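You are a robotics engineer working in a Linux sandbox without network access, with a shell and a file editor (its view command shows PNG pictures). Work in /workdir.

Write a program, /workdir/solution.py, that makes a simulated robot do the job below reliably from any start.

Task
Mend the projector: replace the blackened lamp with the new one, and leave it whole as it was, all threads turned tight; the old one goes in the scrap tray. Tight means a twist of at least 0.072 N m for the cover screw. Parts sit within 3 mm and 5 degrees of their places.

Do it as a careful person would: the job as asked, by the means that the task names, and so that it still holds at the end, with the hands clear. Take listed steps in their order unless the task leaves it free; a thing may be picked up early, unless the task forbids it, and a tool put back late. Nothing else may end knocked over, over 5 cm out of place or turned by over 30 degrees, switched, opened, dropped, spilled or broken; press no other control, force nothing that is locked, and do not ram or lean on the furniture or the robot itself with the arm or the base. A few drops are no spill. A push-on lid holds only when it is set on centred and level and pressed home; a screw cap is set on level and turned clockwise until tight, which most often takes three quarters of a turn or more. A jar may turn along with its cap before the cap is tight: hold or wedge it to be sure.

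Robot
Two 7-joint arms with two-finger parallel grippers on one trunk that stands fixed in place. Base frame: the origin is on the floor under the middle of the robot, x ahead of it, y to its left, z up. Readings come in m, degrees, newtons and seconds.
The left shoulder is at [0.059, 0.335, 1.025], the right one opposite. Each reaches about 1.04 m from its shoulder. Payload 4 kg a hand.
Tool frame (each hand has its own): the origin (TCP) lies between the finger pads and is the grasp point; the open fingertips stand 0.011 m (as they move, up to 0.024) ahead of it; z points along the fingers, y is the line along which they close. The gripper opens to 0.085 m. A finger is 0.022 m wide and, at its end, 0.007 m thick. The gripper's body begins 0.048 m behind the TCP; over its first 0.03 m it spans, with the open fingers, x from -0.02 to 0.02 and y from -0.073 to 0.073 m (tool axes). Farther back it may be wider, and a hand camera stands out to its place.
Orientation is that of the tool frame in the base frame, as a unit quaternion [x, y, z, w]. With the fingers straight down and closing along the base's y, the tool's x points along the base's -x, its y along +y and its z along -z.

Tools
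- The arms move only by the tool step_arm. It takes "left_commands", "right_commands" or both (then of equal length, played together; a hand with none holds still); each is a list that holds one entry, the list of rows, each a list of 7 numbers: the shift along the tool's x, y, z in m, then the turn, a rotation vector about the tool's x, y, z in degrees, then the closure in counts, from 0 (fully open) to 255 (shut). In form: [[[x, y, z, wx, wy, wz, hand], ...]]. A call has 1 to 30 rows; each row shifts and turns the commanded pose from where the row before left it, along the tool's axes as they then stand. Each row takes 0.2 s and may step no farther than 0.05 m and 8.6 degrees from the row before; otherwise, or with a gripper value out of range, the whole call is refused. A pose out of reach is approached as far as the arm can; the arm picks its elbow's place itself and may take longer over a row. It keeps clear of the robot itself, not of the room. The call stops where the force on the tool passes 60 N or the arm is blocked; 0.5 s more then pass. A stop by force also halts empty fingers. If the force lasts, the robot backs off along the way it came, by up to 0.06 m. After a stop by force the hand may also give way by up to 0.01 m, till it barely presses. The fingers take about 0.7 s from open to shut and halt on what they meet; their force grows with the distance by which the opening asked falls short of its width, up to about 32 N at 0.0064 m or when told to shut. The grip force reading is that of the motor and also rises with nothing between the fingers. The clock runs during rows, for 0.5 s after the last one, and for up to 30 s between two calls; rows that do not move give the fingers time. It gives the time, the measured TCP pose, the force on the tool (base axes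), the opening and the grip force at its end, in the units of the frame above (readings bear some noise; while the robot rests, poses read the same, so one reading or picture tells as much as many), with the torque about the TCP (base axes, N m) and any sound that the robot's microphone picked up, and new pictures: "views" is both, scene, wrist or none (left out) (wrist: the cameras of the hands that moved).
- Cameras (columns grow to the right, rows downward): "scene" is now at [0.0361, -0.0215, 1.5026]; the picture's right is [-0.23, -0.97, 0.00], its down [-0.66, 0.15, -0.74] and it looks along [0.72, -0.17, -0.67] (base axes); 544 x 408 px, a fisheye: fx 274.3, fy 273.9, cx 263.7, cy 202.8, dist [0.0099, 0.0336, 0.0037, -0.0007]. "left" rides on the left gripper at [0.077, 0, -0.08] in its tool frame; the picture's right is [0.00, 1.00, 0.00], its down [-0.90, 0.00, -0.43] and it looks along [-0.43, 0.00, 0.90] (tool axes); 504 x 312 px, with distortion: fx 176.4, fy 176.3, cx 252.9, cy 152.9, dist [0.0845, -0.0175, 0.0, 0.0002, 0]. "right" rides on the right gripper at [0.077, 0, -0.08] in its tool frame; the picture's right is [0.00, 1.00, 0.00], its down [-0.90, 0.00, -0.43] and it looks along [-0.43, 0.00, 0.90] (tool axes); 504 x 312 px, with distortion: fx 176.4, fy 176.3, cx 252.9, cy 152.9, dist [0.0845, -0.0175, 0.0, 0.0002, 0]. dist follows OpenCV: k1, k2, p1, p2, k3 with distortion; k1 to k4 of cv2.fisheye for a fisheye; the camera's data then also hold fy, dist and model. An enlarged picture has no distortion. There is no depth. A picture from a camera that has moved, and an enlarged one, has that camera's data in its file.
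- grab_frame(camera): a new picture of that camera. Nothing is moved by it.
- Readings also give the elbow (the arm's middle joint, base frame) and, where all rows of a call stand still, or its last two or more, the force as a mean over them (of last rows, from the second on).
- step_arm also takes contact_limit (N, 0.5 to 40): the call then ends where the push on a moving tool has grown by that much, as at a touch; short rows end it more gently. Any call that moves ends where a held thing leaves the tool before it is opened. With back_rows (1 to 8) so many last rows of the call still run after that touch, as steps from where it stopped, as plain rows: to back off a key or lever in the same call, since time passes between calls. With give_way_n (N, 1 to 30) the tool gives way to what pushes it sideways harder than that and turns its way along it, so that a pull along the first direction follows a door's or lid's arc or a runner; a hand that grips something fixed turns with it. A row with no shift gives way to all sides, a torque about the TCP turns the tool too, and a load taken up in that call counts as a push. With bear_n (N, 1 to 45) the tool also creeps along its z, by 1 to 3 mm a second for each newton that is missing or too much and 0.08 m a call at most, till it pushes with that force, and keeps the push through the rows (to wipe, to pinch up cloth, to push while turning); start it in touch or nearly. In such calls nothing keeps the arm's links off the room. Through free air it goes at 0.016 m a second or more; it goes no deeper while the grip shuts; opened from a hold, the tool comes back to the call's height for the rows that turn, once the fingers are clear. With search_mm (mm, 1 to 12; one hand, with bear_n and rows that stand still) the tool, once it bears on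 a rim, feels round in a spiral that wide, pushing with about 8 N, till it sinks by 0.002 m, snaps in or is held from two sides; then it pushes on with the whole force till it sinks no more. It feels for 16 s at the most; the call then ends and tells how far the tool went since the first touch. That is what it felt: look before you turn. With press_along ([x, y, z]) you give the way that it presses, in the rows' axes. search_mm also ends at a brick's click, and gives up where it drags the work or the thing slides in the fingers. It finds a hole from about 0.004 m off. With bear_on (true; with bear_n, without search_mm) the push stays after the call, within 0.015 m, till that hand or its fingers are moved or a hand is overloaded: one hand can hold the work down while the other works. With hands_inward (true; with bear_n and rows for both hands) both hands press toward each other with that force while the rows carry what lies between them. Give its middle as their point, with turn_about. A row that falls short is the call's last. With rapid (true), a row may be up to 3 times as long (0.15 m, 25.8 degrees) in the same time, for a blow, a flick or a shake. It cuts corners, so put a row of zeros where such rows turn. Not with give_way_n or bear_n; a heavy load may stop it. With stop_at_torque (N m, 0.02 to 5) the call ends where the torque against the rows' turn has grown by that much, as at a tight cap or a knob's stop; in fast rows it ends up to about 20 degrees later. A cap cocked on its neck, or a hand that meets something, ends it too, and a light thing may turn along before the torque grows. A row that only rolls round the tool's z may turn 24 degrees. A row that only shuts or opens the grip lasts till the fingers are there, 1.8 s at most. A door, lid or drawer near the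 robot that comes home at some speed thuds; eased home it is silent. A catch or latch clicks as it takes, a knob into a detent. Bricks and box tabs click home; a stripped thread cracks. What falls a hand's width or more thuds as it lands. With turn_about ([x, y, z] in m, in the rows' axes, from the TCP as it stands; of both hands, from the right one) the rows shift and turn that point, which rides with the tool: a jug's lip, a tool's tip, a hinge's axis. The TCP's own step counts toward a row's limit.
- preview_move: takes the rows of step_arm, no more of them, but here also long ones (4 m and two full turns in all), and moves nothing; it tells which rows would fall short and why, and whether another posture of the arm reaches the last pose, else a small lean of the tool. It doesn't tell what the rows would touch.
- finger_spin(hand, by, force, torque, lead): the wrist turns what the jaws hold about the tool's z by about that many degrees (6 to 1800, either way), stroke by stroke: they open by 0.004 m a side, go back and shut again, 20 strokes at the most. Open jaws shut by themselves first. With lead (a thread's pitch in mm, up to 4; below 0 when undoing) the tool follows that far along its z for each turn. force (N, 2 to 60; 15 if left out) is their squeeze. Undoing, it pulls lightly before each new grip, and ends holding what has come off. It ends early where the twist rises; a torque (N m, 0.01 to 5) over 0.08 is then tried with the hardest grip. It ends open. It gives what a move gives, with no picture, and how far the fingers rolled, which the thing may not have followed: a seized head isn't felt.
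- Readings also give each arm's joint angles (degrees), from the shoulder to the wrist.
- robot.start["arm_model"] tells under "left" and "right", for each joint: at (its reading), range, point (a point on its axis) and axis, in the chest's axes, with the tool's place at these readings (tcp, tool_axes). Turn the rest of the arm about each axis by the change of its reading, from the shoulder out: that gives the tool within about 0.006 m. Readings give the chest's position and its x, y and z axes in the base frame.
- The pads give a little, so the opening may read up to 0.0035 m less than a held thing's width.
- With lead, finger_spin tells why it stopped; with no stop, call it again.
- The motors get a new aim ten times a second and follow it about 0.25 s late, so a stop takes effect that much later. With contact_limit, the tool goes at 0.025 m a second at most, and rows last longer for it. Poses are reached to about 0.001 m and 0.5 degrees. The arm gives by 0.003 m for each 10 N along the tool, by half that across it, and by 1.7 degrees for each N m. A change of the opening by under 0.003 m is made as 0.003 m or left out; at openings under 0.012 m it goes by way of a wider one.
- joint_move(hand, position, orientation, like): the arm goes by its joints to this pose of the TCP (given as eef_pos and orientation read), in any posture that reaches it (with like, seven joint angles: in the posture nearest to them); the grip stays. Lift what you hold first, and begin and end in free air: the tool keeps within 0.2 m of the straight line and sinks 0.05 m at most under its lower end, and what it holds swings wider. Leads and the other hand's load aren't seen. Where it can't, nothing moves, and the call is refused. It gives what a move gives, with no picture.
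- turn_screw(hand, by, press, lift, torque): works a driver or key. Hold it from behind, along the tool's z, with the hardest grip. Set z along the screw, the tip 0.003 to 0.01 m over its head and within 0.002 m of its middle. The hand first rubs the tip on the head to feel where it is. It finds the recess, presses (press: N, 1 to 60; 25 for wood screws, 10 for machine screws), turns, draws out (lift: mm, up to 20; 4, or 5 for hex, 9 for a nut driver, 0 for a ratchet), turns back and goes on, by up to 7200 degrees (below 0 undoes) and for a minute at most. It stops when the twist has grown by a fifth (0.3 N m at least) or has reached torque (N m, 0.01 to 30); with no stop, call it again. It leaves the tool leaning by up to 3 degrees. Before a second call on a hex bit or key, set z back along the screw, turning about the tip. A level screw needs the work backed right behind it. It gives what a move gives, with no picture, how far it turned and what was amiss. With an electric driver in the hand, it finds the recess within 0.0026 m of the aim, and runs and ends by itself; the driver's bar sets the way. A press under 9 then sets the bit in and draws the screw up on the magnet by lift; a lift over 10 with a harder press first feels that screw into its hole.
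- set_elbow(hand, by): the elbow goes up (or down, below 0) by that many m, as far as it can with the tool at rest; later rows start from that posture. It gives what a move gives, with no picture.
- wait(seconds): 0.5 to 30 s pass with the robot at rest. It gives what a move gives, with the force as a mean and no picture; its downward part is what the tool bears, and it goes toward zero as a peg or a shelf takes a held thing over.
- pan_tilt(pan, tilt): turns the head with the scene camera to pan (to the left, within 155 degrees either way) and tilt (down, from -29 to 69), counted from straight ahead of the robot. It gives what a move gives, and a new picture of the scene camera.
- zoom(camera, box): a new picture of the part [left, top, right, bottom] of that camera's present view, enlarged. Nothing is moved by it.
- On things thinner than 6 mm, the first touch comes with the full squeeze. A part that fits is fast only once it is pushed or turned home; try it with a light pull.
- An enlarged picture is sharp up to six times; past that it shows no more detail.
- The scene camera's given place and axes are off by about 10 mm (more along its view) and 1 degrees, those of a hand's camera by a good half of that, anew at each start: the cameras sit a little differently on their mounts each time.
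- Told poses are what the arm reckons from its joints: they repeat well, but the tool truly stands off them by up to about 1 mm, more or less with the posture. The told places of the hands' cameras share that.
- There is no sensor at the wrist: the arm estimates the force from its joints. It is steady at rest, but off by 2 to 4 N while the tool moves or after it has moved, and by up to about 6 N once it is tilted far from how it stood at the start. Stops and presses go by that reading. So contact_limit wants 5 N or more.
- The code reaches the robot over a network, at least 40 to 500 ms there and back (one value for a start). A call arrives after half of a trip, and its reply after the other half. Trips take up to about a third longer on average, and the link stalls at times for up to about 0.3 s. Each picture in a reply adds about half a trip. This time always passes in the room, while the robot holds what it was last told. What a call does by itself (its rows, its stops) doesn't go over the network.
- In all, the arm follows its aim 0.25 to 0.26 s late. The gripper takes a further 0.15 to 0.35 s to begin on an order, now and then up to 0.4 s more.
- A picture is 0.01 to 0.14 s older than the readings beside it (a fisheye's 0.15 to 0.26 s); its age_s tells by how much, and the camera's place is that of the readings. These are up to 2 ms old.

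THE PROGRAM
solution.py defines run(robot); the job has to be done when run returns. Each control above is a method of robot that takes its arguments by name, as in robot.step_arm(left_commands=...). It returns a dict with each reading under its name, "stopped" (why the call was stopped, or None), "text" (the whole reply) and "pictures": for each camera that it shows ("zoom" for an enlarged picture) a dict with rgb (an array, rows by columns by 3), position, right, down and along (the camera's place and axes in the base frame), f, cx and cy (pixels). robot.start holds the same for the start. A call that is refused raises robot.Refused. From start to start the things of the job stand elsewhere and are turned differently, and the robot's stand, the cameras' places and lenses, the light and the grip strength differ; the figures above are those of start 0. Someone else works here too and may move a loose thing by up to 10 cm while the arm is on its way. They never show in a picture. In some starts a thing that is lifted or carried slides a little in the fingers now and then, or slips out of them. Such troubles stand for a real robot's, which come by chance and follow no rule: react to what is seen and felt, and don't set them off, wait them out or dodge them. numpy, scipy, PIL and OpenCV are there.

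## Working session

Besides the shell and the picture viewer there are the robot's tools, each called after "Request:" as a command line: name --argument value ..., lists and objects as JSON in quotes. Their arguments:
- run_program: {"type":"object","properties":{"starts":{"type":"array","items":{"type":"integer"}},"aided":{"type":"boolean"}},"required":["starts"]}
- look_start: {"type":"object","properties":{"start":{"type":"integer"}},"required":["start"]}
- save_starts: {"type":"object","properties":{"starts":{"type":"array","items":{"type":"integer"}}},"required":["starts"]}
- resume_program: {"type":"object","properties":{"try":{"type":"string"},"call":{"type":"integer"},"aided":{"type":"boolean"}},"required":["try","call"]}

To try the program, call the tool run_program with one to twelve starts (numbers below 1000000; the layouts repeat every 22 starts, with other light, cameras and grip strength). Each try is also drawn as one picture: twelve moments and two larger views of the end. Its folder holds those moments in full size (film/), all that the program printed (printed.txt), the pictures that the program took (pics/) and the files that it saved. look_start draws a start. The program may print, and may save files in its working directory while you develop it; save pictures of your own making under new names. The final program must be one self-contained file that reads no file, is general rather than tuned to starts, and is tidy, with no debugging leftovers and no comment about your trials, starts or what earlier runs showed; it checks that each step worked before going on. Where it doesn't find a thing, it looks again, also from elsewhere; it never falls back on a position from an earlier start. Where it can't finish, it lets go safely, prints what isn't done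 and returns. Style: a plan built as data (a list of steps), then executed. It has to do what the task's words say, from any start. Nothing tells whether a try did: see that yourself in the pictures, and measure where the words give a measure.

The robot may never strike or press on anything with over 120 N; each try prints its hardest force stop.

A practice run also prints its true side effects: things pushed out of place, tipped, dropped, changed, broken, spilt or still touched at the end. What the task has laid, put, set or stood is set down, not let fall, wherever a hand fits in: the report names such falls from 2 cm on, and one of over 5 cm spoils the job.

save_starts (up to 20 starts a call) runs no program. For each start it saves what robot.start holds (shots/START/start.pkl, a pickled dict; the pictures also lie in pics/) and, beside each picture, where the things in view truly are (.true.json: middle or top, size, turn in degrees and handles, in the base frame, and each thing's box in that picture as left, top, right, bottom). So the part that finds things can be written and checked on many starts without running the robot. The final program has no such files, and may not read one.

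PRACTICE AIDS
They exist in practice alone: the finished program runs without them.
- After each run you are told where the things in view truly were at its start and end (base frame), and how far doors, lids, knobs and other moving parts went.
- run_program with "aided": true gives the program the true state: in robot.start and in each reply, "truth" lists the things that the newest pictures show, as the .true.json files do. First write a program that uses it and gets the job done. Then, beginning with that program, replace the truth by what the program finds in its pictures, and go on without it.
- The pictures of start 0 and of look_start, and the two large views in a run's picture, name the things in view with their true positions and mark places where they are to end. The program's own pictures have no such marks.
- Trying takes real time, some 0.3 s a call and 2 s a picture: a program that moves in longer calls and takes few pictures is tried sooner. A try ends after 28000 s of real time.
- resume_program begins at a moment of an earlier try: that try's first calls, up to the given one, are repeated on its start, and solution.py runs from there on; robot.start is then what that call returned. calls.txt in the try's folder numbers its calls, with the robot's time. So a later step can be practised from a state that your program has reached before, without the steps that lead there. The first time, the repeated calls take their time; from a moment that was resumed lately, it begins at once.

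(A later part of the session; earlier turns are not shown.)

```bash
cd /workdir && cat src/50_job* src/60_plan*
```

```text
# ---------------------------------------------------------------------------------------------------- the job

LOOSEN, TIGHTEN = 1, -1  # the way a screw turns, seen from above
BIT_OFFSET = -11.5  # from a screw's slots to the heading of a hand whose driver fits them
LEADS = (10, 22, 10, 34, 10)  # round by round, the driver is set on this far short of the slots and turned into them
ENOUGH_TURN = 24  # with the driver: this frees a tight screw, and takes a snug one well past the twist asked for
STROKE, RISE_PER_STROKE, THREAD_LENGTH = 270, 0.000525, 0.0028  # with the fingers
UPRIGHT_REACH, LONGEST_SLIDE = 0.69, 0.035  # from a shoulder to a screw; of the projector on the table
EVERY_WAY = range(0, 360, 30)
# The driver's tip is rubbed over a screw's head in this spiral, in millimetres, till it drops into the recess.
RUB = [(reach * np.cos(at), 0.6 * reach * np.sin(at), 0)
       for reach, at in zip(np.interp(range(26), (0, 16, 21, 24), (0.5, 2.2, 2.2, 0)), 0.9 * np.arange(26))]
# The driver is gripped from the side, so the hand has to swing round the screw.  It sets out from one of these
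# postures: to pass on the arm's outside, on its inside, or straight ahead, with the elbow out and the wrist bent back.
GATEWAYS = [(-4, 20, 1, 89, -38, 66, -90), (35, 20, 2, 90, 37, 64, 92), (-32, 45, -94, 99, -108, -64, -54)]

# The hand comes over the screw with the entry heading, goes round to the start, and swings through the angle.
Swing = namedtuple("Swing", "merit gateway entry start angle")


class Screw:
    def __init__(self, post):
        self.hole = np.array([*np.multiply(post, MM), COVER_TOP])  # in the projector's frame
        self.slots = None  # their bearing in that frame, when last seen
        self.driven = 0  # how far the driver has turned it since the fingers last did
        self.seated = None  # how far its head is felt over the cover when it is screwed in


class Job(Bench):
    def __init__(self, robot):
        super().__init__(robot)
        self.screws = [Screw(post) for post in POSTS]
        self.driver_home = None

    def hole_of(self, screw):
        return apply(self.projector.pose, screw.hole)

    # The steps of the plan.

    def get_ready(self):
        self.withdraw()
        for arm in self.arms:
            elsewhere = self.lookouts(arm)
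            while not arm.calibrate():
                if not elsewhere:
                    raise Trouble(f"the {arm.name} camera does not show its fingers clearly")
                self.go(arm, elsewhere.pop(0))

    def survey(self):
        self.mind_the_leaflet()
        self.search(self.projector)
        self.make_way()
        self.head.calibrate(self.marks(self.projector, False), self.projector.pose)
        self.mind_the_leaflet()
        for part in (self.tray, self.driver, self.new_lamp):
            self.search(part)

    def bring_projector_near(self):
        """The fingertips can only turn a screw from straight above: slide the projector if one is too far out."""
        ways = [min(((arm.shoulder - self.hole_of(screw)) * [1, 1, 0] for arm in self.arms), key=np.linalg.norm)
                for screw in self.screws]
        way = max(ways, key=np.linalg.norm)
        pull = unit(way) * np.clip(np.linalg.norm(way) - UPRIGHT_REACH, 0, LONGEST_SLIDE)
        goal = shifted(self.projector.pose, pull)
        room = clearance(np.array(self.projector.boxes(goal)), self.obstacles(self.projector, *self.fitted))
        if np.linalg.norm(pull) > 0.01 and room > 0.005:
            arm, hold = self.seize(self.cover, None, [])
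            start = arm.pose[:3, 3]
            arm.feel_to(shifted(arm.pose, pull), 0.002, 25)
            self.note(self.projector, shifted(self.projector.pose, (arm.pose[:3, 3] - start) * [1, 1, 0]))
            arm.release(hold)
            self.confirm(arm, self.projector)

    def stand_ready(self, name):
        """See to it that the part stands upright, where a hand can take it to its seat."""
        part = getattr(self, name)
        for _ in range(4):
            self.find(part)
            upright = is_upright(part.origin if self.holder(part) else part.pose)
            if upright and self.can_carry(part, self.projector, self.seats(part)):
                return
            self.move_to_free_spot(part)
        raise Trouble(f"the {part.name} cannot be stood up within reach")

    def drive_screws(self, way):
        """Turn both screws with the driver, till their slots are seen to have gone round far enough."""
        leads = list(LEADS)
        while True:
            self.put_driver_back()
            to_do = [screw for screw in self.screws if not self.is_driven(screw, way)]
            if not to_do:
                return
            if not leads:
                raise Trouble("the driver does not turn the screws")
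            arm, lead = self.take_driver(), leads.pop(0)
            for screw in to_do:
                self.drive(arm, screw, way, lead)

    def undo_screw(self, number):
        height = 0
        for _ in range(4):
            strokes = max(round((THREAD_LENGTH - height) / RISE_PER_STROKE), 0) + 2
            height, kept_hold = self.spin(self.screws[number], LOOSEN, [STROKE] * strokes)
            if kept_hold and height > 0.85 * THREAD_LENGTH:
                return
        raise Trouble("the screw does not come up")

    def lift_cover(self):
        self.projector.give = 0  # without the cover, too little of it shows to tell its height
        try:
            self.set_aside("cover")
        except HeldFast:
            self.recover()
            for screw in self.screws:
                self.spin(screw, LOOSEN, [STROKE] * 4)
            raise

    def set_aside(self, name):
        part = getattr(self, name)
        self.find(part)
        if self.holder(part) or level_distance(part.centre, self.projector.pose[:3, 3]) < 0.05:
            yaws = yaw_of(self.projector.pose) + np.array([0, 30, -30, 60, -60])
            self.carry(part, None, part.places(self.free_spots(part), part.stances[0], yaws))

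    def scrap_old_lamp(self):
        lamp, spots = self.old_lamp, [0 * X, 0.025 * X, -0.025 * X]
        self.find(lamp)
        if not self.is_in_tray(lamp):
            standing = is_upright(lamp.origin if self.holder(lamp) else lamp.pose)
            self.carry(lamp, self.tray, lamp.places(spots, lamp.stances[0 if standing else 1], ALL_ROUND))
        if not self.is_in_tray(lamp):
            raise Trouble("the blackened lamp is not in the tray")

    def fit_part(self, name):
        part = getattr(self, name)
        if part not in self.fitted:
            self.stand_ready(name)
            self.carry(part, self.projector, self.seats(part))

    def run_screw_in(self, number):
        """Spin the screw in, till it is down and the fingers slip on it."""
        screw = self.screws[number]
        for strokes in (7, 3, 3, 3):
            if self.spin(screw, TIGHTEN, [STROKE] * strokes)[0] < 0.0008:
                before = self.slots_of(screw)
                kept_hold = self.spin(screw, TIGHTEN, [225])[1]
                if kept_hold and abs(wrapped(self.slots_of(screw) - before, 90)) < 12:
                    return
        raise Trouble("the screw does not go down")

    def withdraw(self):
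        for arm in self.arms:
            self.rest(arm)
        self.at_work = None

    def put_away(self):
        self.put_driver_back()
        for arm in self.arms:
            if arm.held:
                self.move_to_free_spot(arm.held)

    def empty_hands(self):
        """The last resort: lower what is held to where it came from, or else straight down, and let go."""
        for arm in self.arms:
            if arm.held and arm.touch_down(arm.pose[2, 3] - self.table):
                self.let_go(arm)

    # The loose parts.

    def mind_the_leaflet(self):
        """Note where the leaflet stands, if there is one: it is in the way, and it has pictures of the parts."""
        self.leaflet.pose = None
        match = best(self.sight(self.leaflet, next(self.overviews())))
        if match.score > SURE_MATCH:
            self.leaflet.pose = match.pose

    def seats(self, part):
        return [turn(yaw * Z) for yaw in ([0] if part is self.cover else ALL_ROUND)]

    def is_in_tray(self, part):
        return part.pose is not None and all(abs(apply(inverse(self.tray.pose), part.centre)) < (0.06, 0.04, 0.04))

    def move_to_free_spot(self, part):
        """Stand the part on a free spot; if no grip allows that, lay it there so that the next grip will."""
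        spots, standing, lying = self.free_spots(part), part.stances[0], part.stances[-1]
        places = part.places(spots, standing, EVERY_WAY)
        if not self.can_carry(part, None, places):
            onward = [(self.choose_grasp(part, place, None, part.places([spot], standing, EVERY_WAY)).cost, place)
                      for spot in spots[:8] for place in part.places([spot], lying, EVERY_WAY)]
            for most in (2, 4, 8):
                places = [place for cost, place in onward if cost < most]
                if self.can_carry(part, None, places):
                    break
        self.carry(part, None, places)

    def take_driver(self):
        """Pick up the screwdriver; first move the new lamp away, if it stands too close for the fingers."""
        self.find(self.driver)
        self.find(self.new_lamp)
        if level_distance(self.new_lamp.centre, apply(self.driver.pose, BY_HANDLE.height * Z)) < 0.08:
            self.move_to_free_spot(self.new_lamp)
        arm = self.take(self.driver, None, [])
        if self.driver_home is None:
            self.driver_home = self.driver.origin
        return arm

    def put_driver_back(self):
        """Lay it where it was found; if it has swung in the fingers, one end may have to touch down first."""
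        home = self.driver_home
        if home is not None:
            handle, across = apply(home, BY_HANDLE.height * Z), unit(np.cross(home[:3, 2], Z))
            self.carry(self.driver, None, [turned_about(home, handle, tilt * across) for tilt in (0, 6, -6, 12, 18)])
            self.driver_home = None

    # The screws.

    def slots_of(self, screw):
        """Look straight down into the screw's head, and return the bearing of its slots."""
        def plan():
            return self.viewpoint(self.projector, self.projector.pose, self.hole_of(screw), 0.155, (0,))

        arm = self.approach(self.projector, plan, lambda option: option.pose).arm
        head = self.projector.pose @ frame(screw.hole + HEAD_HEIGHT * Z)
        match = locate(arm.look(head[:3, 3], 0.01), CROSS, [head @ turn(angle * Z) for angle in range(0, 90, 6)],
                       0.002, lambda pose: freedom((1, 1, 0), (0, 0, 4)))
        if match.score < 0.3:
            raise Trouble("the slots of the screw cannot be made out")
        return yaw_of(inverse(head) @ match.pose)

    def is_driven(self, screw, way):
        if way * screw.driven < ENOUGH_TURN:
            before, screw.slots = screw.slots, self.slots_of(screw)
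            if before is not None:
                screw.driven += way * (wrapped(way * (screw.slots - before) - 30, 90) + 30)
        return way * screw.driven >= ENOUGH_TURN

    def spin(self, screw, way, strokes):
        """Turn the screw with the fingertips.  Returns its height over its seat, and whether they kept hold of it."""
        def plan():
            hole, options = self.hole_of(screw), []
            for arm, tilt in product(self.arms, np.arange(0, 12, 0.5)):
                hand = pointing(arm.bearing_to(hole), tilt, 180)
                hand = shifted(hand, hole - fingertips_ahead(0) * hand[:3, 2])
                options.append(Option(arm.strain(hand) + arm.strain(shifted(hand, 0.012 * Z)) + 5 * tilt, arm, hand))
            return cheapest(options, "no hand reaches the screw")

        def feel(pose):
            """The height at which the shut fingertips touch something near the pose."""
            arm.open_to(0)
            arm.move(shifted(pose, 0.013 * Z))
            if not arm.touch_down(0.018):
                raise Trouble("the cover is not where it was seen")
            touched = arm.pose[2, 3]
            arm.move(shifted(pose, 0.013 * Z))
            return touched

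        _, arm, hand, _ = self.approach(self.projector, plan, lambda at: at.arm.drawn_in(shifted(at.pose, 0.035 * Z)))
        top = feel(shifted(hand, 0.021 * unit(apply(self.projector.pose, COVER_TOP * Z) - self.hole_of(screw))))
        arm.move(shifted(hand, 0.013 * Z))
        if screw.seated is None:
            screw.seated = feel(hand) - top
        screw.slots, screw.driven = None, 0
        over_cover = 0.0009 - 0.005 * np.hypot(*hand[:2, 2])
        grasp = shifted(hand, (top + over_cover - hand[2, 3]) * Z) @ turn(way * STROKE / 2 * Z)
        arm.open_to(0.017)
        arm.roll_to(grasp, way)
        arm.feel_to(shifted(grasp, MM * Z), 0.002)
        arm.settle(grasp)
        for angle in strokes:
            arm.open_to(0)
            if arm.opening > 0.003:
                arm.roll_to(grasp @ turn(-way * angle * Z), -way)
            kept_hold = arm.opening > 0.003
            arm.open_to(0.017)
            arm.roll_to(grasp, way)
            if not kept_hold:
                break
        arm.move(shifted(grasp, 0.012 * Z))
        arm.roll_to(hand, -way)
        height = feel(hand) - top - screw.seated
        arm.move(arm.drawn_in(shifted(hand, 0.035 * Z)))
        arm.open_to(FULL_OPENING)
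        return height, kept_hold

    def driver_over(self, arm, screw, heading, lift):
        """The pose of a hand with that heading whose driver stands upright, that far over the screw."""
        hand = pointing(heading, 68)
        hand = turn(swing_between(hand[:3, :3] @ arm.grip[:3, 2], Z)) @ hand
        return shifted(hand, self.hole_of(screw) + (HEAD_HEIGHT + lift) * Z - apply(hand, arm.grip[:3, 3]))

    def short_of_cover(self, arm, heading):
        """The pose in which a hand with that heading has a good look at the cover."""
        hand = pointing(heading, 35)
        eye = apply(self.projector.pose, COVER_TOP * Z) - 0.2 * hand[:3, 2]
        return shifted(hand, eye - apply(hand, arm.mount[:3, 3]))

    def swing_room(self, arm, screw, gateway, entry):
        """The headings that the hand can go round to from the entry, in rising order, and the joints at each."""
        def is_clear(heading):
            hand = self.driver_over(arm, screw, heading, 0)
            boxes = apply(hand, [shape.box for shape in HAND])
            return (arm.side * apply(hand, -WRIST_TO_TCP * Z)[1] > -0.15 and arm.posture(hand).reach < 0.72
                    and clearance(boxes, obstacles) > 0.002)

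        obstacles, lookout, room = self.obstacles(), self.short_of_cover(arm, entry), {}
        way_in = line(arm.chain.pose(gateway), lookout, 0.02)
        way_in += line(lookout, self.driver_over(arm, screw, entry, 0), 0.01)
        course = arm.chain.course(gateway, way_in, 5)
        for step in (-3, 3) if len(course) == len(way_in) else ():
            headings = list(takewhile(is_clear, entry + step * np.arange(40)))
            poses = (self.driver_over(arm, screw, heading, 0) for heading in headings)
            room.update(zip(headings, arm.chain.course(course[-1], poses, 5)))
        return np.array(sorted(room)), np.array([room[heading] for heading in sorted(room)])

    def best_swing(self, arm, screw, way, lead):
        """The swing that takes the driver into the slots and farthest on, with the least haste in the joints."""
        radial, swings = arm.bearing_to(self.hole_of(screw)), []
        aligned = radial + wrapped(yaw_of(self.projector.pose) + screw.slots + BIT_OFFSET - radial, 90)
        for gateway, offset in product(GATEWAYS, (0, -25, 25)):
            pose = arm.chain.pose(gateway)
            entry = radial + bearing(pose[:3, 2]) - arm.bearing_to(pose[:3, 3]) + offset
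            headings, joints = self.swing_room(arm, screw, gateway, entry)
            for fits in aligned + np.array([-90, 0, 90]) if len(headings) else ():
                start, end = np.clip([fits - way * lead, fits + way * min(45, 65 - lead)], *headings[[0, -1]])
                if way * (fits - start) > -3 and way * (end - fits) > 8:
                    haste = abs(np.diff(joints[abs(2 * headings - start - end) < abs(end - start) + 6], axis=0)).max()
                    merit = way * (end - fits) + min(way * (fits - start), 10) - haste - 0.02 * abs(start - entry)
                    swings.append(Swing(merit, gateway, entry, start, end - start))
        if not swings:
            raise Trouble("there is no room to swing the driver round the screw")
        return max(swings, key=lambda swing: swing.merit)

    def drive(self, arm, screw, way, lead):
        """Set the upright driver on the screw, rub its tip into the recess, and swing the hand round it."""
        def go_round(heading):
            arm.play(arm.rows(arc(arm.pose, self.hole_of(screw), wrapped(heading - bearing(arm.pose[:3, 2])), 5)))

        arm.check_grip()
        _, gateway, entry, start, angle = self.best_swing(arm, screw, way, lead)
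        expected, lookout = self.projector.pose, self.short_of_cover(arm, entry)
        arm.turn_joints(gateway)
        arm.move(lookout)
        self.confirm(arm, self.projector)
        if not (is_near(expected, self.projector.pose, 0.012, 10) and arm.is_at(lookout, 0.02, 6)):
            raise Trouble("the projector is not where it was seen")
        arm.move(self.driver_over(arm, screw, entry, 0.025))
        try:
            go_round(start)
            arm.check_grip()
            arm.move(self.driver_over(arm, screw, start, 0.008))
            arm.settle(self.driver_over(arm, screw, start, 0.004))
            pressing = arm.pressing(6)
            arm.touch_down(0.01, 5)
            tip = apply(arm.pose, arm.grip[:3, 3])
            rub = [shifted(arm.pose, MM * apply(turn(start * Z), at)) for at in RUB]
            arm.play(arm.still() * 2 + arm.rows(rub), **pressing)
            swing = arc(arm.pose, tip, angle, 2.5)
            arm.play(arm.rows(swing[:len(arm.chain.course(arm.joints, swing, 2))]), **pressing)
            arm.play(arm.rows(arc(arm.pose, tip, -way * 5, 2.5)))
        finally:
            arm.feel_to(shifted(arm.pose, 0.012 * Z), 0.002, 30)
            arm.move(shifted(arm.pose, 0.02 * Z))
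            go_round(entry)
            arm.move(lookout)


# ---------------------------------------------------------------------------------------------------- the plan

Step = namedtuple("Step", "task action arguments")
ATTEMPTS = 4

PLAN = [
    Step("set up the hand cameras", Job.get_ready, ()),
    Step("find the projector, the scrap tray, the screwdriver and the new lamp", Job.survey, ()),
    Step("slide the projector within reach", Job.bring_projector_near, ()),
    Step("stand the new lamp within reach", Job.stand_ready, ("new_lamp",)),
    Step("break the cover screws loose", Job.drive_screws, (LOOSEN,)),
    Step("undo the first screw", Job.undo_screw, (0,)),
    Step("undo the second screw", Job.undo_screw, (1,)),
    Step("take the cover off", Job.lift_cover, ()),
    Step("take the heat shield off", Job.set_aside, ("shield",)),
    Step("put the blackened lamp in the scrap tray", Job.scrap_old_lamp, ()),
    Step("fit the new lamp", Job.fit_part, ("new_lamp",)),
    Step("put the heat shield back", Job.fit_part, ("shield",)),
    Step("put the cover back", Job.fit_part, ("cover",)),
    Step("run the first screw in", Job.run_screw_in, (0,)),
    Step("run the second screw in", Job.run_screw_in, (1,)),
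    Step("tighten the cover screws", Job.drive_screws, (TIGHTEN,)),
    Step("take the hands clear", Job.withdraw, ()),
]

RETREAT = [
    Step("lift the hands", Job.recover, ()),
    Step("put away what is held", Job.put_away, ()),
    Step("empty the hands", Job.empty_hands, ()),
    Step("take the hands clear", Job.withdraw, ()),
]


def perform(job, step, refused):
    """Carry the step out, beginning it anew after a mishap, and tell whether it got done."""
    trouble = None
    for _ in range(ATTEMPTS):
        try:
            if trouble:
                job.recover()
            step.action(job, *step.arguments)
            return True
        except (Trouble, refused) as mishap:
            trouble = mishap
    print(f"Could not {step.task}: {trouble}.")
    return False


def run(robot):
    job = Job(robot)
    for number, step in enumerate(PLAN):
        if not perform(job, step, robot.Refused):
            for measure in RETREAT:
                perform(job, measure, robot.Refused)
            print("Not done: " + "; ".join(left.task for left in PLAN[number:-1]) + ".")
            return
    print("The projector is mended.")
```

```bash
cd /workdir && cat dev/x7.py && cat runs/048_start0/log.txt | cut -c1-220 | tail -80; ls runs/048_start0; cat dev/hooks.py; cat build.sh resume.sh lg.sh smoke.sh
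```

```text
KEEP=lambda i:i==12
ATTEMPTS=1
RETREAT=[]
def touch_down(arm,depth,limit=6):
    job=STATE['job']
    arm.feel_to(shifted(arm.pose,-0.009*Z),MM,limit)
    for k in range(12):
        t=arm.feel_to(shifted(arm.pose,-0.001*Z),MM,limit)
        v=arm.look(apply(arm.pose@arm.grip,COVER_TOP*Z),0.045)
        T=STATE['truth']; c=T['lamp cover'][0]
        log('down %.1f'%(arm.height_over(job.projector.pose)*1000),keep(v,[],None,'down'),t,'F',STATE['last'][arm.name+'_contact_force'],'cover',c['centre'],c['yaw'],c['tilt'],[(s['centre'],s['tilt']) for s in T.get('cover screw',[])])
        if t: return True
    return False
Arm.touch_down=touch_down
  862 c447 STEP 12 put the cover back real 835
  862 c447   plan cover cost 1.1 left [0.5837 0.466  0.808 ] tilt 0 posture [  0.549  45.517  49.947 -97.124]
  869 c451   examine left cover v001 score 0.98 [0.5828 0.4665 0.7455] d 0.24 err [0.8 0.5 0.3] yaw -83.0/-83.0 tilt 0.0/0
  886 c461   taken cover w 0.054 g 32.0 j [-13.3, 38.5, 2.3, 80.2, -1.3, 60.9, 99.0]
  886 c462   grip cover v002 sc 0.97 moved [ 0.1  0.1 -0.2] turn [0.1 0.1 0.1] w 0.054 new err [ 0.9 -0.3  1.1] yaw -83.0/-83.0 tilt 0.2/0
  886 c462   plan projector cost 1.0 left [ 0.6458 -0.0054  0.8702] tilt 0 posture [  0.696  61.053  81.097 -52.132]
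  892 c465   examine left projector v003 score 0.93 [ 0.6462 -0.0048  0.8078] d 0.27 err [-0.2 -0.9  0.6] yaw -81.9/-82.0 tilt 0.0/0
  894 c467   grip cover v004 sc 0.97 moved [-0.1 -0.  -0. ] turn [ 0.  -0.   0.1] w 0.054 new err [-0.6  0.   0.6] yaw -82.0/-82.0 tilt 0.1/0
  908 c476 down 8.5 v005 False F [-0.4, 0.8, 1.2] cover [0.646, -0.005, 0.851] -82.0 0 [([0.666, -0.038, 0.89], 0), ([0.626, 0.029, 0.89], 0)]
  910 c478 down 7.1 v006 False F [-0.5, 1.0, 1.0] cover [0.646, -0.005, 0.85] -82.0 0 [([0.667, -0.038, 0.889], 0), ([0.626, 0.029, 0.889], 0)]
  911 c480 down 6.3 v007 False F [-0.3, 0.7, 1.3] cover [0.646, -0.005, 0.849] -82.0 0 [([0.667, -0.038, 0.888], 0), ([0.626, 0.029, 0.888], 0)]
  912 c482 down 5.4 v008 False F [-0.1, 0.8, 0.9] cover [0.646, -0.005, 0.848] -82.0 0 [([0.666, -0.037, 0.887], 0), ([0.626, 0.029, 0.887], 0)]
  914 c484 down 4.2 v009 False F [-0.3, 0.9, 0.7] cover [0.646, -0.004, 0.845] -82.0 0 [([0.666, -0.038, 0.885], 0), ([0.626, 0.03, 0.885], 0)]
  915 c486 down 3.2 v010 False F [0.7, 0.6, -0.9] cover [0.646, -0.005, 0.846] -82.0 0 [([0.666, -0.038, 0.885], 0), ([0.626, 0.03, 0.885], 0)]
  917 c488 down 0.9 v011 False F [0.6, 1.2, -0.2] cover [0.646, -0.005, 0.844] -82.0 0 [([0.666, -0.038, 0.885], 0), ([0.626, 0.03, 0.885], 0)]
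  918 c490 down 1.3 v012 False F [0.2, 1.4, -0.1] cover [0.646, -0.005, 0.844] -82.0 0 [([0.666, -0.038, 0.885], 0), ([0.626, 0.03, 0.885], 0)]
  920 c492 down 0.3 v013 False F [0.1, 1.2, 0.0] cover [0.646, -0.005, 0.843] -82.0 0 [([0.666, -0.038, 0.885], 0), ([0.626, 0.03, 0.885], 0)]
  921 c494 down 0.2 v014 False F [-0.4, 1.9, 2.6] cover [0.646, -0.005, 0.843] -82.0 0 [([0.666, -0.038, 0.885], 0), ([0.626, 0.03, 0.885], 0)]
  923 c496 down 0.3 v015 False F [0.6, 2.0, 3.6] cover [0.646, -0.005, 0.843] -82.0 0 [([0.666, -0.038, 0.885], 0), ([0.626, 0.03, 0.885], 0)]
  924 c498 down 0.2 v016 False F [1.3, 1.6, 5.2] cover [0.646, -0.005, 0.843] -82.0 0 [([0.666, -0.038, 0.885], 0), ([0.626, 0.03, 0.885], 0)]
  924 c498   touched [0.  0.1 0.2] left [ 0.6462 -0.005   0.8704] tilt 0 posture [  0.696  61.089  81.198 -51.664]
  926 c499     left 4 {'bear_n': 9.2} [0.6464, -0.0049, 0.8702] F [1.0, 1.9, 7.9] T -0.09 w 0.054 g 31.6 j [30, 60, 0, 39, 0, 80, 52]  
  926 c499   home [0.2 0.2 0. ]
  933 c504   examine left projector v017 score 0.98 [ 0.6461 -0.0042  0.8078] d 0.24 err [-0.5 -0.3  0.6] yaw -81.8/-82.0 tilt 0.0/0
  933 c505   seat cover v018 [0.98 0.98 0.47] err [ 0.1 -0.2  0.6] yaw -81.8/-82.0 tilt 0.0/0
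  933 c505 The projector is mended.
  933 c505 END real 928
calls.txt
film
film.png
log.txt
pics
printed.txt
snap_12_c447.pkl
solution.py
v001_cover.jpg
v001_cover.pkl
v002_grip.jpg
v002_grip.pkl
v003_projector.jpg
v003_projector.pkl
v004_grip.jpg
v004_grip.pkl
v005_down.jpg
v005_down.pkl
v006_down.jpg
v006_down.pkl
v007_down.jpg
v007_down.pkl
v008_down.jpg
v008_down.pkl
v009_down.jpg
v009_down.pkl
v010_down.jpg
v010_down.pkl
v011_down.jpg
v011_down.pkl
v012_down.jpg
v012_down.pkl
v013_down.jpg
v013_down.pkl
v014_down.jpg
v014_down.pkl
v015_down.jpg
v015_down.pkl
v016_down.jpg
v016_down.pkl
v017_projector.jpg
v017_projector.pkl
v018_seat.jpg
v018_seat.pkl


# ======== DEV HOOKS
import builtins, time, os, traceback
from PIL import Image
np.set_printoptions(precision=4,suppress=True,linewidth=200)
T0=time.time(); STATE={'t':0,'truth':{},'n':0,'calls':0,'last':{}}
def log(*a):
    with open('log.txt','a') as f: builtins.print('%5.0f c%d'%(STATE['t'],STATE['calls']),*a,file=f)
def print(*a): builtins.print(*[str(x)[:110] for x in a]); log(*a)
class Proxy:
    def __init__(s,r): s.r=r; s.start=r.start; s.Refused=r.Refused
    def __getattr__(s,n):
        f=getattr(s.r,n)
        def g(**k):
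            try: r=f(**k)
            except s.Refused as e: log('    REFUSED',n,str(e)[:150]); raise
            STATE['calls']+=1; STATE['t']=r.get('t',STATE['t'])
            if 't' in r and 'left_eef_pos' in r: STATE['last']=r
            if r.get('truth'):
                STATE['truth']={}
                for t in r['truth']:
                    if 'centre' in t: STATE['truth'].setdefault(t['name'],[]).append(t)
            if n=='step_arm':
                h='left' if 'left_commands' in k else 'right'
                ex=' | '.join(l for l in r['text'].split('\n') if not l.startswith(('left_','right_','t:','chest','head','right joints','left joints','stopped')))
                o={a:b for a,b in k.items() if 'commands' not in a and a!='press_along'}
                if VERBOSE or STATE.get('more',0)>0 or r['stopped'] or ex.strip() or 'bear_n' in k:
                    log('   ',h,len(k[h+'_commands'][0]),o,r[h+'_eef_pos'],'F',r[h+'_contact_force'],'T',r[h+'_ft_torque'][2],'w',r[h+'_gripper_width'],'g',r[h+'_grip_force'],'j',[round(a) for a in r[h+'_joint angles']],(r['stopped'] or '')[:70],ex[:200])
            if n=='step_arm': STATE['more']=2 if 'bear_n' in k and len(k[h+'_commands'][0])>10 else STATE.get('more',0)-1
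            if n=='joint_move': log('    JOINT_MOVE',r[k['hand']+'_joint angles'])
            if n=='set_elbow': log('    ELBOW',STATE['j'][k['hand']],r[k['hand']+'_joint angles'],r['stopped'])
            if 'left_joint angles' in r: STATE['j']={h:r[h+'_joint angles'] for h in('left','right')}
            if n=='preview_move': log('    preview',r['text'][:120])
            if n=='zoom': STATE['pic']=r['pictures']['zoom']
            return r
        return g
VERBOSE=False
TN={'projector':('projector',(-.0595,0,.0028)),'new lamp':('lamp',(0,0,.0285)),'blackened lamp':('blackened lamp',(0,0,.0285)),'scrap tray':('scrap tray',(0,0,.0125)),'screwdriver':('stubby screwdriver',(-.0028,0,.0477)),'heat shield':('heat shield',(0,0,.033)),'cover':('lamp cover',(0,0,.0358))}
def versus(part,pose):
    if pose is None or part.name not in TN: return ''
    n,c=TN[part.name]; t=STATE['truth'].get(n)
    if not t: return 'no truth'
    t=t[0]; return 'err %s yaw %.1f/%s tilt %.1f/%s'%(((apply(pose,c)-t['centre'])*1000).round(1),wrapped(yaw_of(pose)),t['yaw'],angle_between(pose[:3,2],Z),t['tilt'])
def keep(view,shapes,pose,tag):
    im=view.raw.copy(); STATE['n']+=1
    if pose is not None:
        for t,_,px,n in outline(view,shapes,pose,5):
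            for u in px:
                if abs(u)<3000: cv2.circle(im,(int(round(u.real)),int(round(u.imag))),0,(0,255,0),-1)
    n='v%03d_%s'%(STATE['n'],tag.replace(' ','')); Image.fromarray(im).save(n+'.jpg',quality=90)
    import pickle; pickle.dump(dict(pic=view.pic,hand=view.hand,camera=view.camera,pose=pose,truth=STATE['truth']),open(n+'.pkl','wb')); return n[:4]
_vi=View.__init__
def vi(s,p,h,m): _vi(s,p,h,m); s.raw=p['rgb']; s.pic=p; STATE['view']=s
View.__init__=vi
_loc=locate
def locate(view,shapes,*a):
    m=_loc(view,shapes,*a); STATE['loc']=(view,shapes,m); return m
_fit=fit
def fit(views,*a,**k):
    m=_fit(views,*a,**k); STATE.setdefault('fits',[]).append(m.score); return m
def wrap(cls,name,after=None,before=None):
    f=getattr(cls,name)
    def g(s,*a,**k):
        if before: before(s,*a)
        r=f(s,*a,**k)
        if after: after(s,r,*a)
        return r
    setattr(cls,name,g)
def a_ex(s,m,arm,part,guess,*a):
    v,sh,_=STATE['loc']; log('  examine',arm.name,part.name,keep(v,sh,m.pose,part.name),'score %.2f'%m.score,m.pose[:3,3],'d %.2f'%distance(v.eye,m.pose[:3,3]),versus(part,m.pose))
wrap(Bench,'examine',a_ex)
def b_cg(arm): STATE['grip']=arm.grip; STATE['fits']=[]
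def a_cg(arm,r):
    v=STATE['view']; D=inverse(STATE['grip'])@arm.grip; p=arm.held
    log('  grip',p.name,keep(v,p.shapes,v.hand@arm.grip,'grip'),'sc %.2f'%max(STATE['fits']),'moved',((arm.grip-STATE['grip'])[:3,3]*1000).round(1),'turn',turn_of(arm.grip@inverse(STATE['grip'])).round(1),'w',arm.opening,'new',versus(p,v.hand@arm.grip))
wrap(Arm,'check_grip',a_cg,b_cg)
wrap(Head,'calibrate',lambda s,r,sh,p:log('  head',keep(STATE['view'],[],None,'head'),(s.mount[:3,3]*1000).round(1),turn_of(s.mount).round(2),'%.2f'%STATE['fits'][-1]))
wrap(Bench,'check_seat',lambda s,r,arm,part:log('  seat',part.name,keep(STATE['view'],part.shapes,part.pose,'seat'),np.round(STATE['fits'][-3:],2),versus(part,part.pose)))
wrap(Job,'best_swing',lambda s,r,arm,screw,way,lead:log('  swing',arm.name,s.screws.index(screw),'radial %.0f'%arm.bearing_to(s.hole_of(screw)),'gate',GATEWAYS.index(r.gateway),'merit %.0f entry %.0f start %.0f angle %.0f'%(r.merit,r.entry,r.start,r.angle),'w',arm.opening,'tilt %.0f'%angle_between(s.driver_over(arm,screw,0,0)[:3,2],-Z)))
wrap(Arm,'calibrate',lambda s,r:log('  mount',s.name,((inverse(CAMERA_MOUNT)@s.mount)[:3,3]*1000).round(1),turn_of(inverse(CAMERA_MOUNT)@s.mount).round(2),'%.2f'%STATE['fits'][-1]))
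_si=sightings
def sightings(views,part,*a):
    t=time.time(); r=_si(views,part,*a); log('  sightings',part.name,'%.1fs'%(time.time()-t),keep(views[-1],part.shapes,r[0].pose if r else None,'wide'),[(round(m.score,2),apply(m.pose,part.middle).round(3).tolist()) for m in r[:3]],versus(part,r[0].pose) if r else ''); return r
def hand(arm,p): return '%s %s tilt %.0f posture %s'%(arm.name,p[:3,3],angle_between(p[:3,2],-Z),np.round(arm.posture(p),3))
_ap=Bench.approach
def ap(s,thing,plan,look):
    def p():
        o=plan(); log('  plan',thing.name,'cost %.1f'%o.cost,hand(o.arm,o.pose if not o.arm.held else o.pose@inverse(o.arm.grip))); return o
    return _ap(s,thing,p,look)
Bench.approach=ap
wrap(Bench,'take',lambda s,arm,part,*a:log('  taken',part.name,'w',arm.opening,'g',STATE['last'][arm.name+'_grip_force'],'j',STATE['last'][arm.name+'_joint angles']))
wrap(Bench,'free_spots',lambda s,r,part:log('  spots',keep(STATE['view'],[],None,'spots'),[p[:2].round(2).tolist() for p in r]))
wrap(Bench,'push_home',lambda s,r,arm,home,p:log('  home',((arm.pose@arm.grip-home)[:3,3]*1000).round(1)),lambda s,arm,home,p:log('  touched',((arm.pose@arm.grip-home)[:3,3]*1000).round(1),hand(arm,arm.pose)))
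def tscrew(job,screw):
    h=job.hole_of(screw); return [(t['yaw'],t['tilt'],t['foot_top_z'][1],((np.array(t['centre'])-h)[:2]*1000).round(1).tolist()) for t in STATE['truth'].get('cover screw',[]) if distance(t['centre'][:2],h[:2])<.02]
def a_sl(s,r,screw):
    v,sh,m=STATE['loc']; log('  slots',s.screws.index(screw),keep(v,sh,m.pose,'slots'),'score %.2f'%m.score,'bearing %.1f'%((r+yaw_of(s.projector.pose))%90),'off',((m.pose[:2,3]-s.hole_of(screw)[:2])*1000).round(1),'true',[t[0]%90 for t in tscrew(s,screw)],tscrew(s,screw))
wrap(Job,'slots_of',a_sl)
wrap(Job,'spin',lambda s,r,screw,way,st:log('  spin',s.screws.index(screw),way,len(st),'height %.1f hold %s seated %.1f'%(r[0]*1000,r[1],screw.seated*1000)))
import pickle,base64,zlib
PARTS=['projector','leaflet','tray','driver','new_lamp','old_lamp','shield','cover']
class Pk(pickle.Pickler):
    def persistent_id(s,o):
        j=STATE['job']
        if o is j.arms[0].robot: return 'robot'
        for n in PARTS:
            if o is getattr(j,n): return n
        for i,a in enumerate(j.arms):
            if o is a: return 'arm%d'%i
        for n in('BY_BULB','BY_BASE','BY_SLEEVE','BY_SIDES','BY_HANDLE'):
            if o is globals()[n]: return n
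def snapshot(job,name):
    import io
    d=dict(job={k:v for k,v in vars(job).items() if k not in PARTS+['arms','parts','screws','head']},head=job.head.mount,screws=[vars(s) for s in job.screws],
      arms=[{k:({a:b for a,b in v.items() if a!='rgb'} if k=='lens' else v) for k,v in vars(a).items() if k!='chain'} for a in job.arms],
      parts={n:{k:v for k,v in vars(getattr(job,n)).items() if k in('pose','origin','lost_at','give')} for n in PARTS},calls=STATE['calls'])
    f=io.BytesIO(); Pk(f).dump(d); open('snap_%s_c%d.pkl'%(name,STATE['calls']),'wb').write(f.getvalue())
def restore(job,blob):
    import io
    class U(pickle.Unpickler):
        def persistent_load(s,n): return job.arms[0].robot if n=='robot' else job.arms[int(n[3])] if n.startswith('arm') else globals()[n] if n.startswith('BY_') else getattr(job,n)
    d=U(io.BytesIO(blob)).load(); vars(job).update(d['job']); job.head.mount=d['head']
    for s,v in zip(job.screws,d['screws']): vars(s).update(v)
    for a,v in zip(job.arms,d['arms']): vars(a).update(v)
    for n,v in d['parts'].items(): vars(getattr(job,n)).update(v)
    STATE['calls']=d['calls']
MODEL={'arm_model': {'left': {'at': [-12.52, 21.29, -35.29, 82.82, 12.2, 79.58, 156.92], 'range': [[-175.0, 175.0], [-126.0, 126.0], [-175.0, 175.0], [2.0, 145.0], [-175.0, 175.0], [-117.0, 117.0], [-175.0, 175.0]], 'point': [[0.06, 0.33, -0.1284], [0.0588, 0.3352, 0.0], [0.132, 0.358, 0.196], [0.2043, 0.3688, 0.3934], [0.3908, 0.2824, 0.3577], [0.4866, 0.2414, 0.3389], [0.4869, 0.2407, 0.1715]], 'axis': [[0.0, 0.0, -1.0], [-0.2168, 0.9762, 0.0], [0.3544, 0.0787, 0.9318], [0.3486, 0.9135, -0.2098], [0.9052, -0.3862, -0.1775], [0.3921, 0.9199, -0.0019], [0.0024, -0.003, -1.0]], 'slides': [False, False, False, False, False, False, False], 'tcp': [0.4873, 0.2403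, 0.0294], 'tool_axes': [[-1.0, 0.0001, -0.0024], [0.0001, 1.0, -0.0031], [0.0024, -0.003, -1.0]]}, 'right': {'at': [1.68, 16.34, -32.42, 79.4, 8.65, 86.79, 146.54], 'range': [[-175.0, 175.0], [-126.0, 126.0], [-175.0, 175.0], [2.0, 145.0], [-175.0, 175.0], [-117.0, 117.0], [-175.0, 175.0]], 'point': [[0.06, -0.33, -0.1284], [0.0602, -0.3354, 0.0], [0.1195, -0.34, 0.2019], [0.1752, -0.333, 0.4047], [0.3452, -0.2127, 0.3938], [0.4333, -0.1542, 0.3878], [0.433, -0.154, 0.2203]], 'axis': [[0.0, 0.0, 1.0], [-0.0293, 0.9996, 0.0], [-0.2811, -0.0082, -0.9596], [-0.5389, 0.8287, 0.1508], [-0.8322, -0.5516, 0.0569], [-0.5524, 0.8336, 0.0006], [0.001, 0.0, 1.0]], 'slides': [False, False, False, False, False, False, False], 'tcp': [0.4329, -0.154, 0.0783], 'tool_axes': [[-1.0, -0.0014, 0.001], [-0.0014, 1.0, 0.0], [-0.001, 0.0, -1.0]]}}}
RESUME=None; EXPERIMENT=None
_ji=Job.__init__
def ji(s,robot):
    if RESUME:
        r=robot.pan_tilt(pan=0,tilt=45); r.update(MODEL); r['pictures'].update(left=None,right=None); robot.start=r
    _ji(s,robot); STATE['job']=s
    if RESUME:
        restore(s,zlib.decompress(base64.b64decode(RESUME))); STATE['calls']+=1
        for a in s.arms: a.read(r)
Job.__init__=ji
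_run=run
def run(robot):
    global PLAN
    def mk(i,st):
        def act(job,*a):
            log('STEP',i,st.task,'real %.0f'%(time.time()-T0)); snapshot(job,'%02d'%i)
            try: getattr(job,st.action.__name__)(*a)
            except (Trouble,robot.Refused) as e: log('TROUBLE',e,[f.name for f in traceback.extract_tb(e.__traceback__) if f.name!='g'][1:]); snapshot(job,'trouble'); raise
        return st._replace(action=act)
    PLAN=[mk(i,s) for i,s in enumerate(PLAN) if KEEP(i)]
    try:
        _run(Proxy(robot))
        if EXPERIMENT: EXPERIMENT(STATE['job'])
    except Exception as e: log(traceback.format_exc()); builtins.print('CRASH',repr(e)[:100])
    log('END real %.0f'%(time.time()-T0))
KEEP=lambda i:True
#!/bin/bash
# ./build.sh final | ./build.sh dev ['extra python']
cd /workdir; cat src/*.py > solution.py
if [ "$1" = dev ]; then cat dev/hooks.py >> solution.py; echo -e "$2" >> solution.py; fi
python3 -m py_compile solution.py && wc -l solution.py
#!/bin/bash
# resume.sh SNAPFILE 'extra python' : dev build that restores the snapshot
cd /workdir; b=$(python3 -c "import zlib,base64,sys;print(base64.b64encode(zlib.compress(open('$1','rb').read())).decode())")
n=$(basename $1 | sed -E 's/snap_0?([0-9]+)_.*/\1/'); case $n in snap*) n=99;; esac
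./build.sh dev "RESUME='$b'\nKEEP=lambda i:i>=$n\n$2"
#!/bin/bash
# lg.sh RUN START FROMPATTERN [grep -v pattern] [head]
sed -n "/$3/,\$p" /workdir/runs/$1_start$2/log.txt | grep -Ev "${4:-sightings}" | sed -E 's/ stopped in row ([0-9]+) \((left|right) hand\): the force on the tool.*/ TOUCH \1/; s/  +/ /g' | cut -c1-${W:-190} | head -${5:-60}
#!/bin/bash
mkdir -p /tmp/smoke; cd /tmp/smoke; rm -f *; python3 -m pyflakes /workdir/solution.py 2>/dev/null | grep -i undefined; python3 - <<'PY'
import runpy,pickle
class R:
    start=pickle.load(open('/workdir/shots/0/start.pkl','rb'))
    class Refused(Exception): pass
    def __getattr__(s,n):
        def f(**k): raise SystemExit('smoke ok: first call '+n)
        return f
runpy.run_path('/workdir/solution.py')['run'](R())
PY
```

```bash
cd /workdir && W=200 ./lg.sh 047 0 'STEP 12' sightings 40; ls runs/047_start0/ | grep -v pkl | tr '\n' ' ' | cut -c1-3000; grep -n "" runs/047_start0/calls.txt | sed -n '462,485p' | cut -c1-260
```

```text
 860 c446 STEP 12 put the cover back real 1048
 860 c446 plan cover cost 1.1 left [0.5837 0.466 0.808 ] tilt 0 posture [ 0.549 45.517 49.947 -97.124]
 868 c450 examine left cover v063 score 0.98 [0.5836 0.4664 0.7455] d 0.24 err [0.6 0.4 0.3] yaw -83.1/-83.0 tilt 0.0/0
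 884 c460 taken cover w 0.054 g 31.8 j [-10.0, 39.1, 8.3, 79.3, -5.8, 62.2, 102.5]
 884 c461 grip cover v064 sc 0.97 moved [ 0. -1. -0.2] turn [0.1 0. 0.2] w 0.054 new err [0.5 0.3 1.2] yaw -83.2/-83.0 tilt 0.2/0
 884 c461 plan projector cost 1.0 left [ 0.6458 -0.0045 0.8696] tilt 0 posture [ 0.697 61.287 81.54 -52.363]
 891 c464 examine left projector v065 score 0.90 [ 0.6461 -0.0044 0.8078] d 0.27 err [-0.4 -0.5 0.6] yaw -81.8/-82.0 tilt 0.0/0
 893 c466 grip cover v066 sc 0.97 moved [-0.1 0. 0. ] turn [-0. -0.1 0.1] w 0.054 new err [-0.3 -0.1 0.2] yaw -81.5/-81.0 tilt 0.2/0
 908 c473 left 30 {'contact_limit': 6} [0.6463, -0.004, 0.8732] F [-0.5, 0.8, 0.0] T 0.1 w 0.054 g 31.6 j [32, 61, 7, 38, -6, 82, 54] TOUCH 21
 908 c473 touched [0.2 0.5 3.6] left [ 0.6463 -0.004 0.8732] tilt 1 posture [ 0.7 61.612 82.914 -51.676]
 910 c474 left 4 {'bear_n': 9.1} [0.6463, -0.004, 0.8731] F [-2.6, 0.3, 7.0] T 0.1 w 0.054 g 31.3 j [32, 60, 7, 38, -6, 82, 54] 
 910 c475 grip cover v067 sc 0.96 moved [ 0.4 0.2 -1.7] turn [-0.2 0.3 0.5] w 0.054 new err [ 0.4 -0.5 0.8] yaw -82.1/-82.0 tilt 0.1/0
 915 c476 left 3 {'search_mm': 4, 'bear_n': 9.1} [0.647, -0.0026, 0.8676] F [1.3, 0.0, 1.3] T 0.05 w 0.054 g 31.5 j [31, 60, 6, 41, -6, 79, 57] stopped in row 3 (left hand): it sank and bears again, o
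 915 c476 home [ 1.2 -0.2 -0.3]
 922 c481 examine left projector v068 score 0.98 [ 0.6471 -0.0034 0.8078] d 0.24 err [-0.3 0.8 0.6] yaw -83.9/-84.0 tilt 0.0/0
 922 c482 seat cover v069 [0.98 0.98 0.48] err [0.1 0.6 0.6] yaw -83.9/-84.0 tilt 0.0/0
 922 c482 STEP 13 run the first screw in real 1124
 922 c482 plan projector cost 0.7 right [ 0.6659 -0.0381 0.9078] tilt 0 posture [ 0.702 59.363 85.979 0. ]
 933 c487 examine right projector v070 score 0.97 [ 0.6465 -0.0031 0.8078] d 0.23 err [-0.8 1. 0.6] yaw -83.9/-84.0 tilt 0.0/0
 942 c490 right 19 {'contact_limit': 6} [0.6557, -0.019, 0.907] F [-1.7, 2.1, 0.9] T 0.05 w 0.0 g 21.9 j [26, 59, -5, 36, 4, 85, -3] TOUCH 19
 953 c497 right 2 {'contact_limit': 12} [0.6655, -0.0383, 0.9072] F [-2.4, 2.8, 2.6] T -0.02 w 0.012 g 0.3 j [16, 62, -39, 36, 34, 88, 123] TOUCH 2
 971 c507 right 19 {'contact_limit': 6} [0.6653, -0.0375, 0.907] F [-2.5, 1.5, 1.1] T 0.04 w 0.0 g 22.1 j [38, 61, 45, 38, -38, 89, 14] TOUCH 19
 975 c510 spin 0 -1 7 height -4.1 hold False seated 4.1
 975 c510 plan projector cost 1.0 right [ 0.6157 -0.0691 0.9467] tilt 10 posture [ 0.607 39.093 61.485 5.285]
 981 c514 ELBOW [47.6, 43.6, 45.8, 71.8, -35.3, 67.6, 28.6] [34.1, 39.0, 17.9, 71.1, -14.3, 61.8, 15.0] None
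 981 c515 examine right projector v071 score 0.99 [ 0.6469 -0.0031 0.8078] d 0.23 err [-0.4 1.1 0.6] yaw -83.9/-84.0 tilt 0.0/0
 981 c516 TROUBLE the slots of the screw cannot be made out ['run_screw_in', 'slots_of']
 986 c518 STEP 13 run the first screw in real 1178
 986 c518 plan projector cost 0.7 right [ 0.6656 -0.0378 0.9078] tilt 0 posture [ 0.702 59.345 85.958 0. ]
 989 c521 examine right projector v072 score 0.97 [ 0.6475 -0.0029 0.8078] d 0.23 err [0.3 1.2 0.6] yaw -84.0/-84.0 tilt 0.0/0
 997 c524 right 19 {'contact_limit': 6} [0.6561, -0.0195, 0.907] F [-1.3, 3.5, 2.7] T 0.17 w 0.0 g 22.1 j [32, 59, 18, 37, -15, 86, 4] TOUCH 19
 1026 c541 right 19 {'contact_limit': 6} [0.6657, -0.0376, 0.9072] F [-0.4, 3.5, 1.0] T 0.14 w 0.0 g 22.2 j [37, 62, 44, 38, -38, 90, 14] TOUCH 19
 1030 c544 spin 0 -1 7 height -3.9 hold False seated 4.1
 1030 c544 plan projector cost 1.0 right [ 0.6166 -0.069 0.9467] tilt 10 posture [ 0.608 39.214 61.594 5.311]
 1036 c548 ELBOW [47.0, 43.8, 45.2, 71.0, -35.0, 68.1, 27.9] [32.3, 39.1, 14.8, 70.2, -12.1, 62.2, 13.2] None
 1036 c549 examine right projector v073 score 0.98 [ 0.6468 -0.0033 0.8078] d 0.23 err [-0.4 0.9 0.6] yaw -84.0/-84.0 tilt 0.0/0
 1036 c550 TROUBLE the slots of the screw cannot be made out ['run_screw_in', 'slots_of']
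 1041 c552 STEP 13 run the first screw in real 1216
 1041 c552 plan projector cost 0.7 right [ 0.6656 -0.038 0.9078] tilt 0 posture [ 0.702 59.311 85.919 0. ]
 1044 c555 examine right projector v074 score 0.97 [ 0.6471 -0.0029 0.8078] d 0.23 err [-0.2 1.3 0.6] yaw -83.9/-84.0 tilt 0.0/0
calls.txt film film.png log.txt pics printed.txt solution.py v001_wide.jpg v002_wide.jpg v003_projector.jpg v004_projector.jpg v005_head.jpg v006_wide.jpg v007_wide.jpg v008_scraptray.jpg v009_scraptray.jpg v010_wide.jpg v011_screwdriver.jpg v012_screwdriver.jpg v013_wide.jpg v014_newlamp.jpg v015_newlamp.jpg v016_projector.jpg v017_slots.jpg v018_projector.jpg v019_slots.jpg v020_screwdriver.jpg v021_grip.jpg v022_projector.jpg v023_grip.jpg v024_grip.jpg v025_projector.jpg v026_grip.jpg v027_grip.jpg v028_grip.jpg v029_screwdriver.jpg v030_projector.jpg v031_slots.jpg v032_projector.jpg v033_slots.jpg v034_projector.jpg v035_projector.jpg v036_spots.jpg v037_projector.jpg v038_grip.jpg v039_grip.jpg v040_cover.jpg v041_spots.jpg v042_projector.jpg v043_grip.jpg v044_grip.jpg v045_heatshield.jpg v046_projector.jpg v047_grip.jpg v048_scraptray.jpg v049_grip.jpg v050_blackenedlamp.jpg v051_newlamp.jpg v052_grip.jpg v053_projector.jpg v054_grip.jpg v055_projector.jpg v056_seat.jpg v057_heatshield.jpg v058_grip.jpg v059_projector.jpg v060_grip.jpg v061_projector.jpg v062_seat.jpg v063_cover.jpg v064_grip.jpg v065_projector.jpg v066_grip.jpg v067_grip.jpg v068_projector.jpg v069_seat.jpg v070_projector.jpg v071_projector.jpg v072_projector.jpg v073_projector.jpg v074_projector.jpg v075_projector.jpg v076_projector.jpg v077_projector.jpg 
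462:462 887.3 s step_arm
463:463 890.6 s step_arm
464:464 890.8 s zoom
465:465 892.6 s step_arm
466:466 892.9 s zoom
467:467 895.4 s step_arm
468:468 898.8 s step_arm
469:469 899.9 s step_arm
470:470 901.0 s step_arm
471:471 902.1 s step_arm
472:472 903.2 s step_arm
473:473 908.2 s step_arm
474:474 909.7 s step_arm
475:475 909.9 s zoom
476:476 915.1 s step_arm
477:477 916.6 s step_arm
478:478 919.1 s step_arm
479:479 920.5 s step_arm
480:480 922.0 s step_arm
481:481 922.2 s zoom
482:482 922.8 s zoom
483:483 924.4 s step_arm
484:484 928.1 s step_arm
485:485 932.0 s step_arm
```

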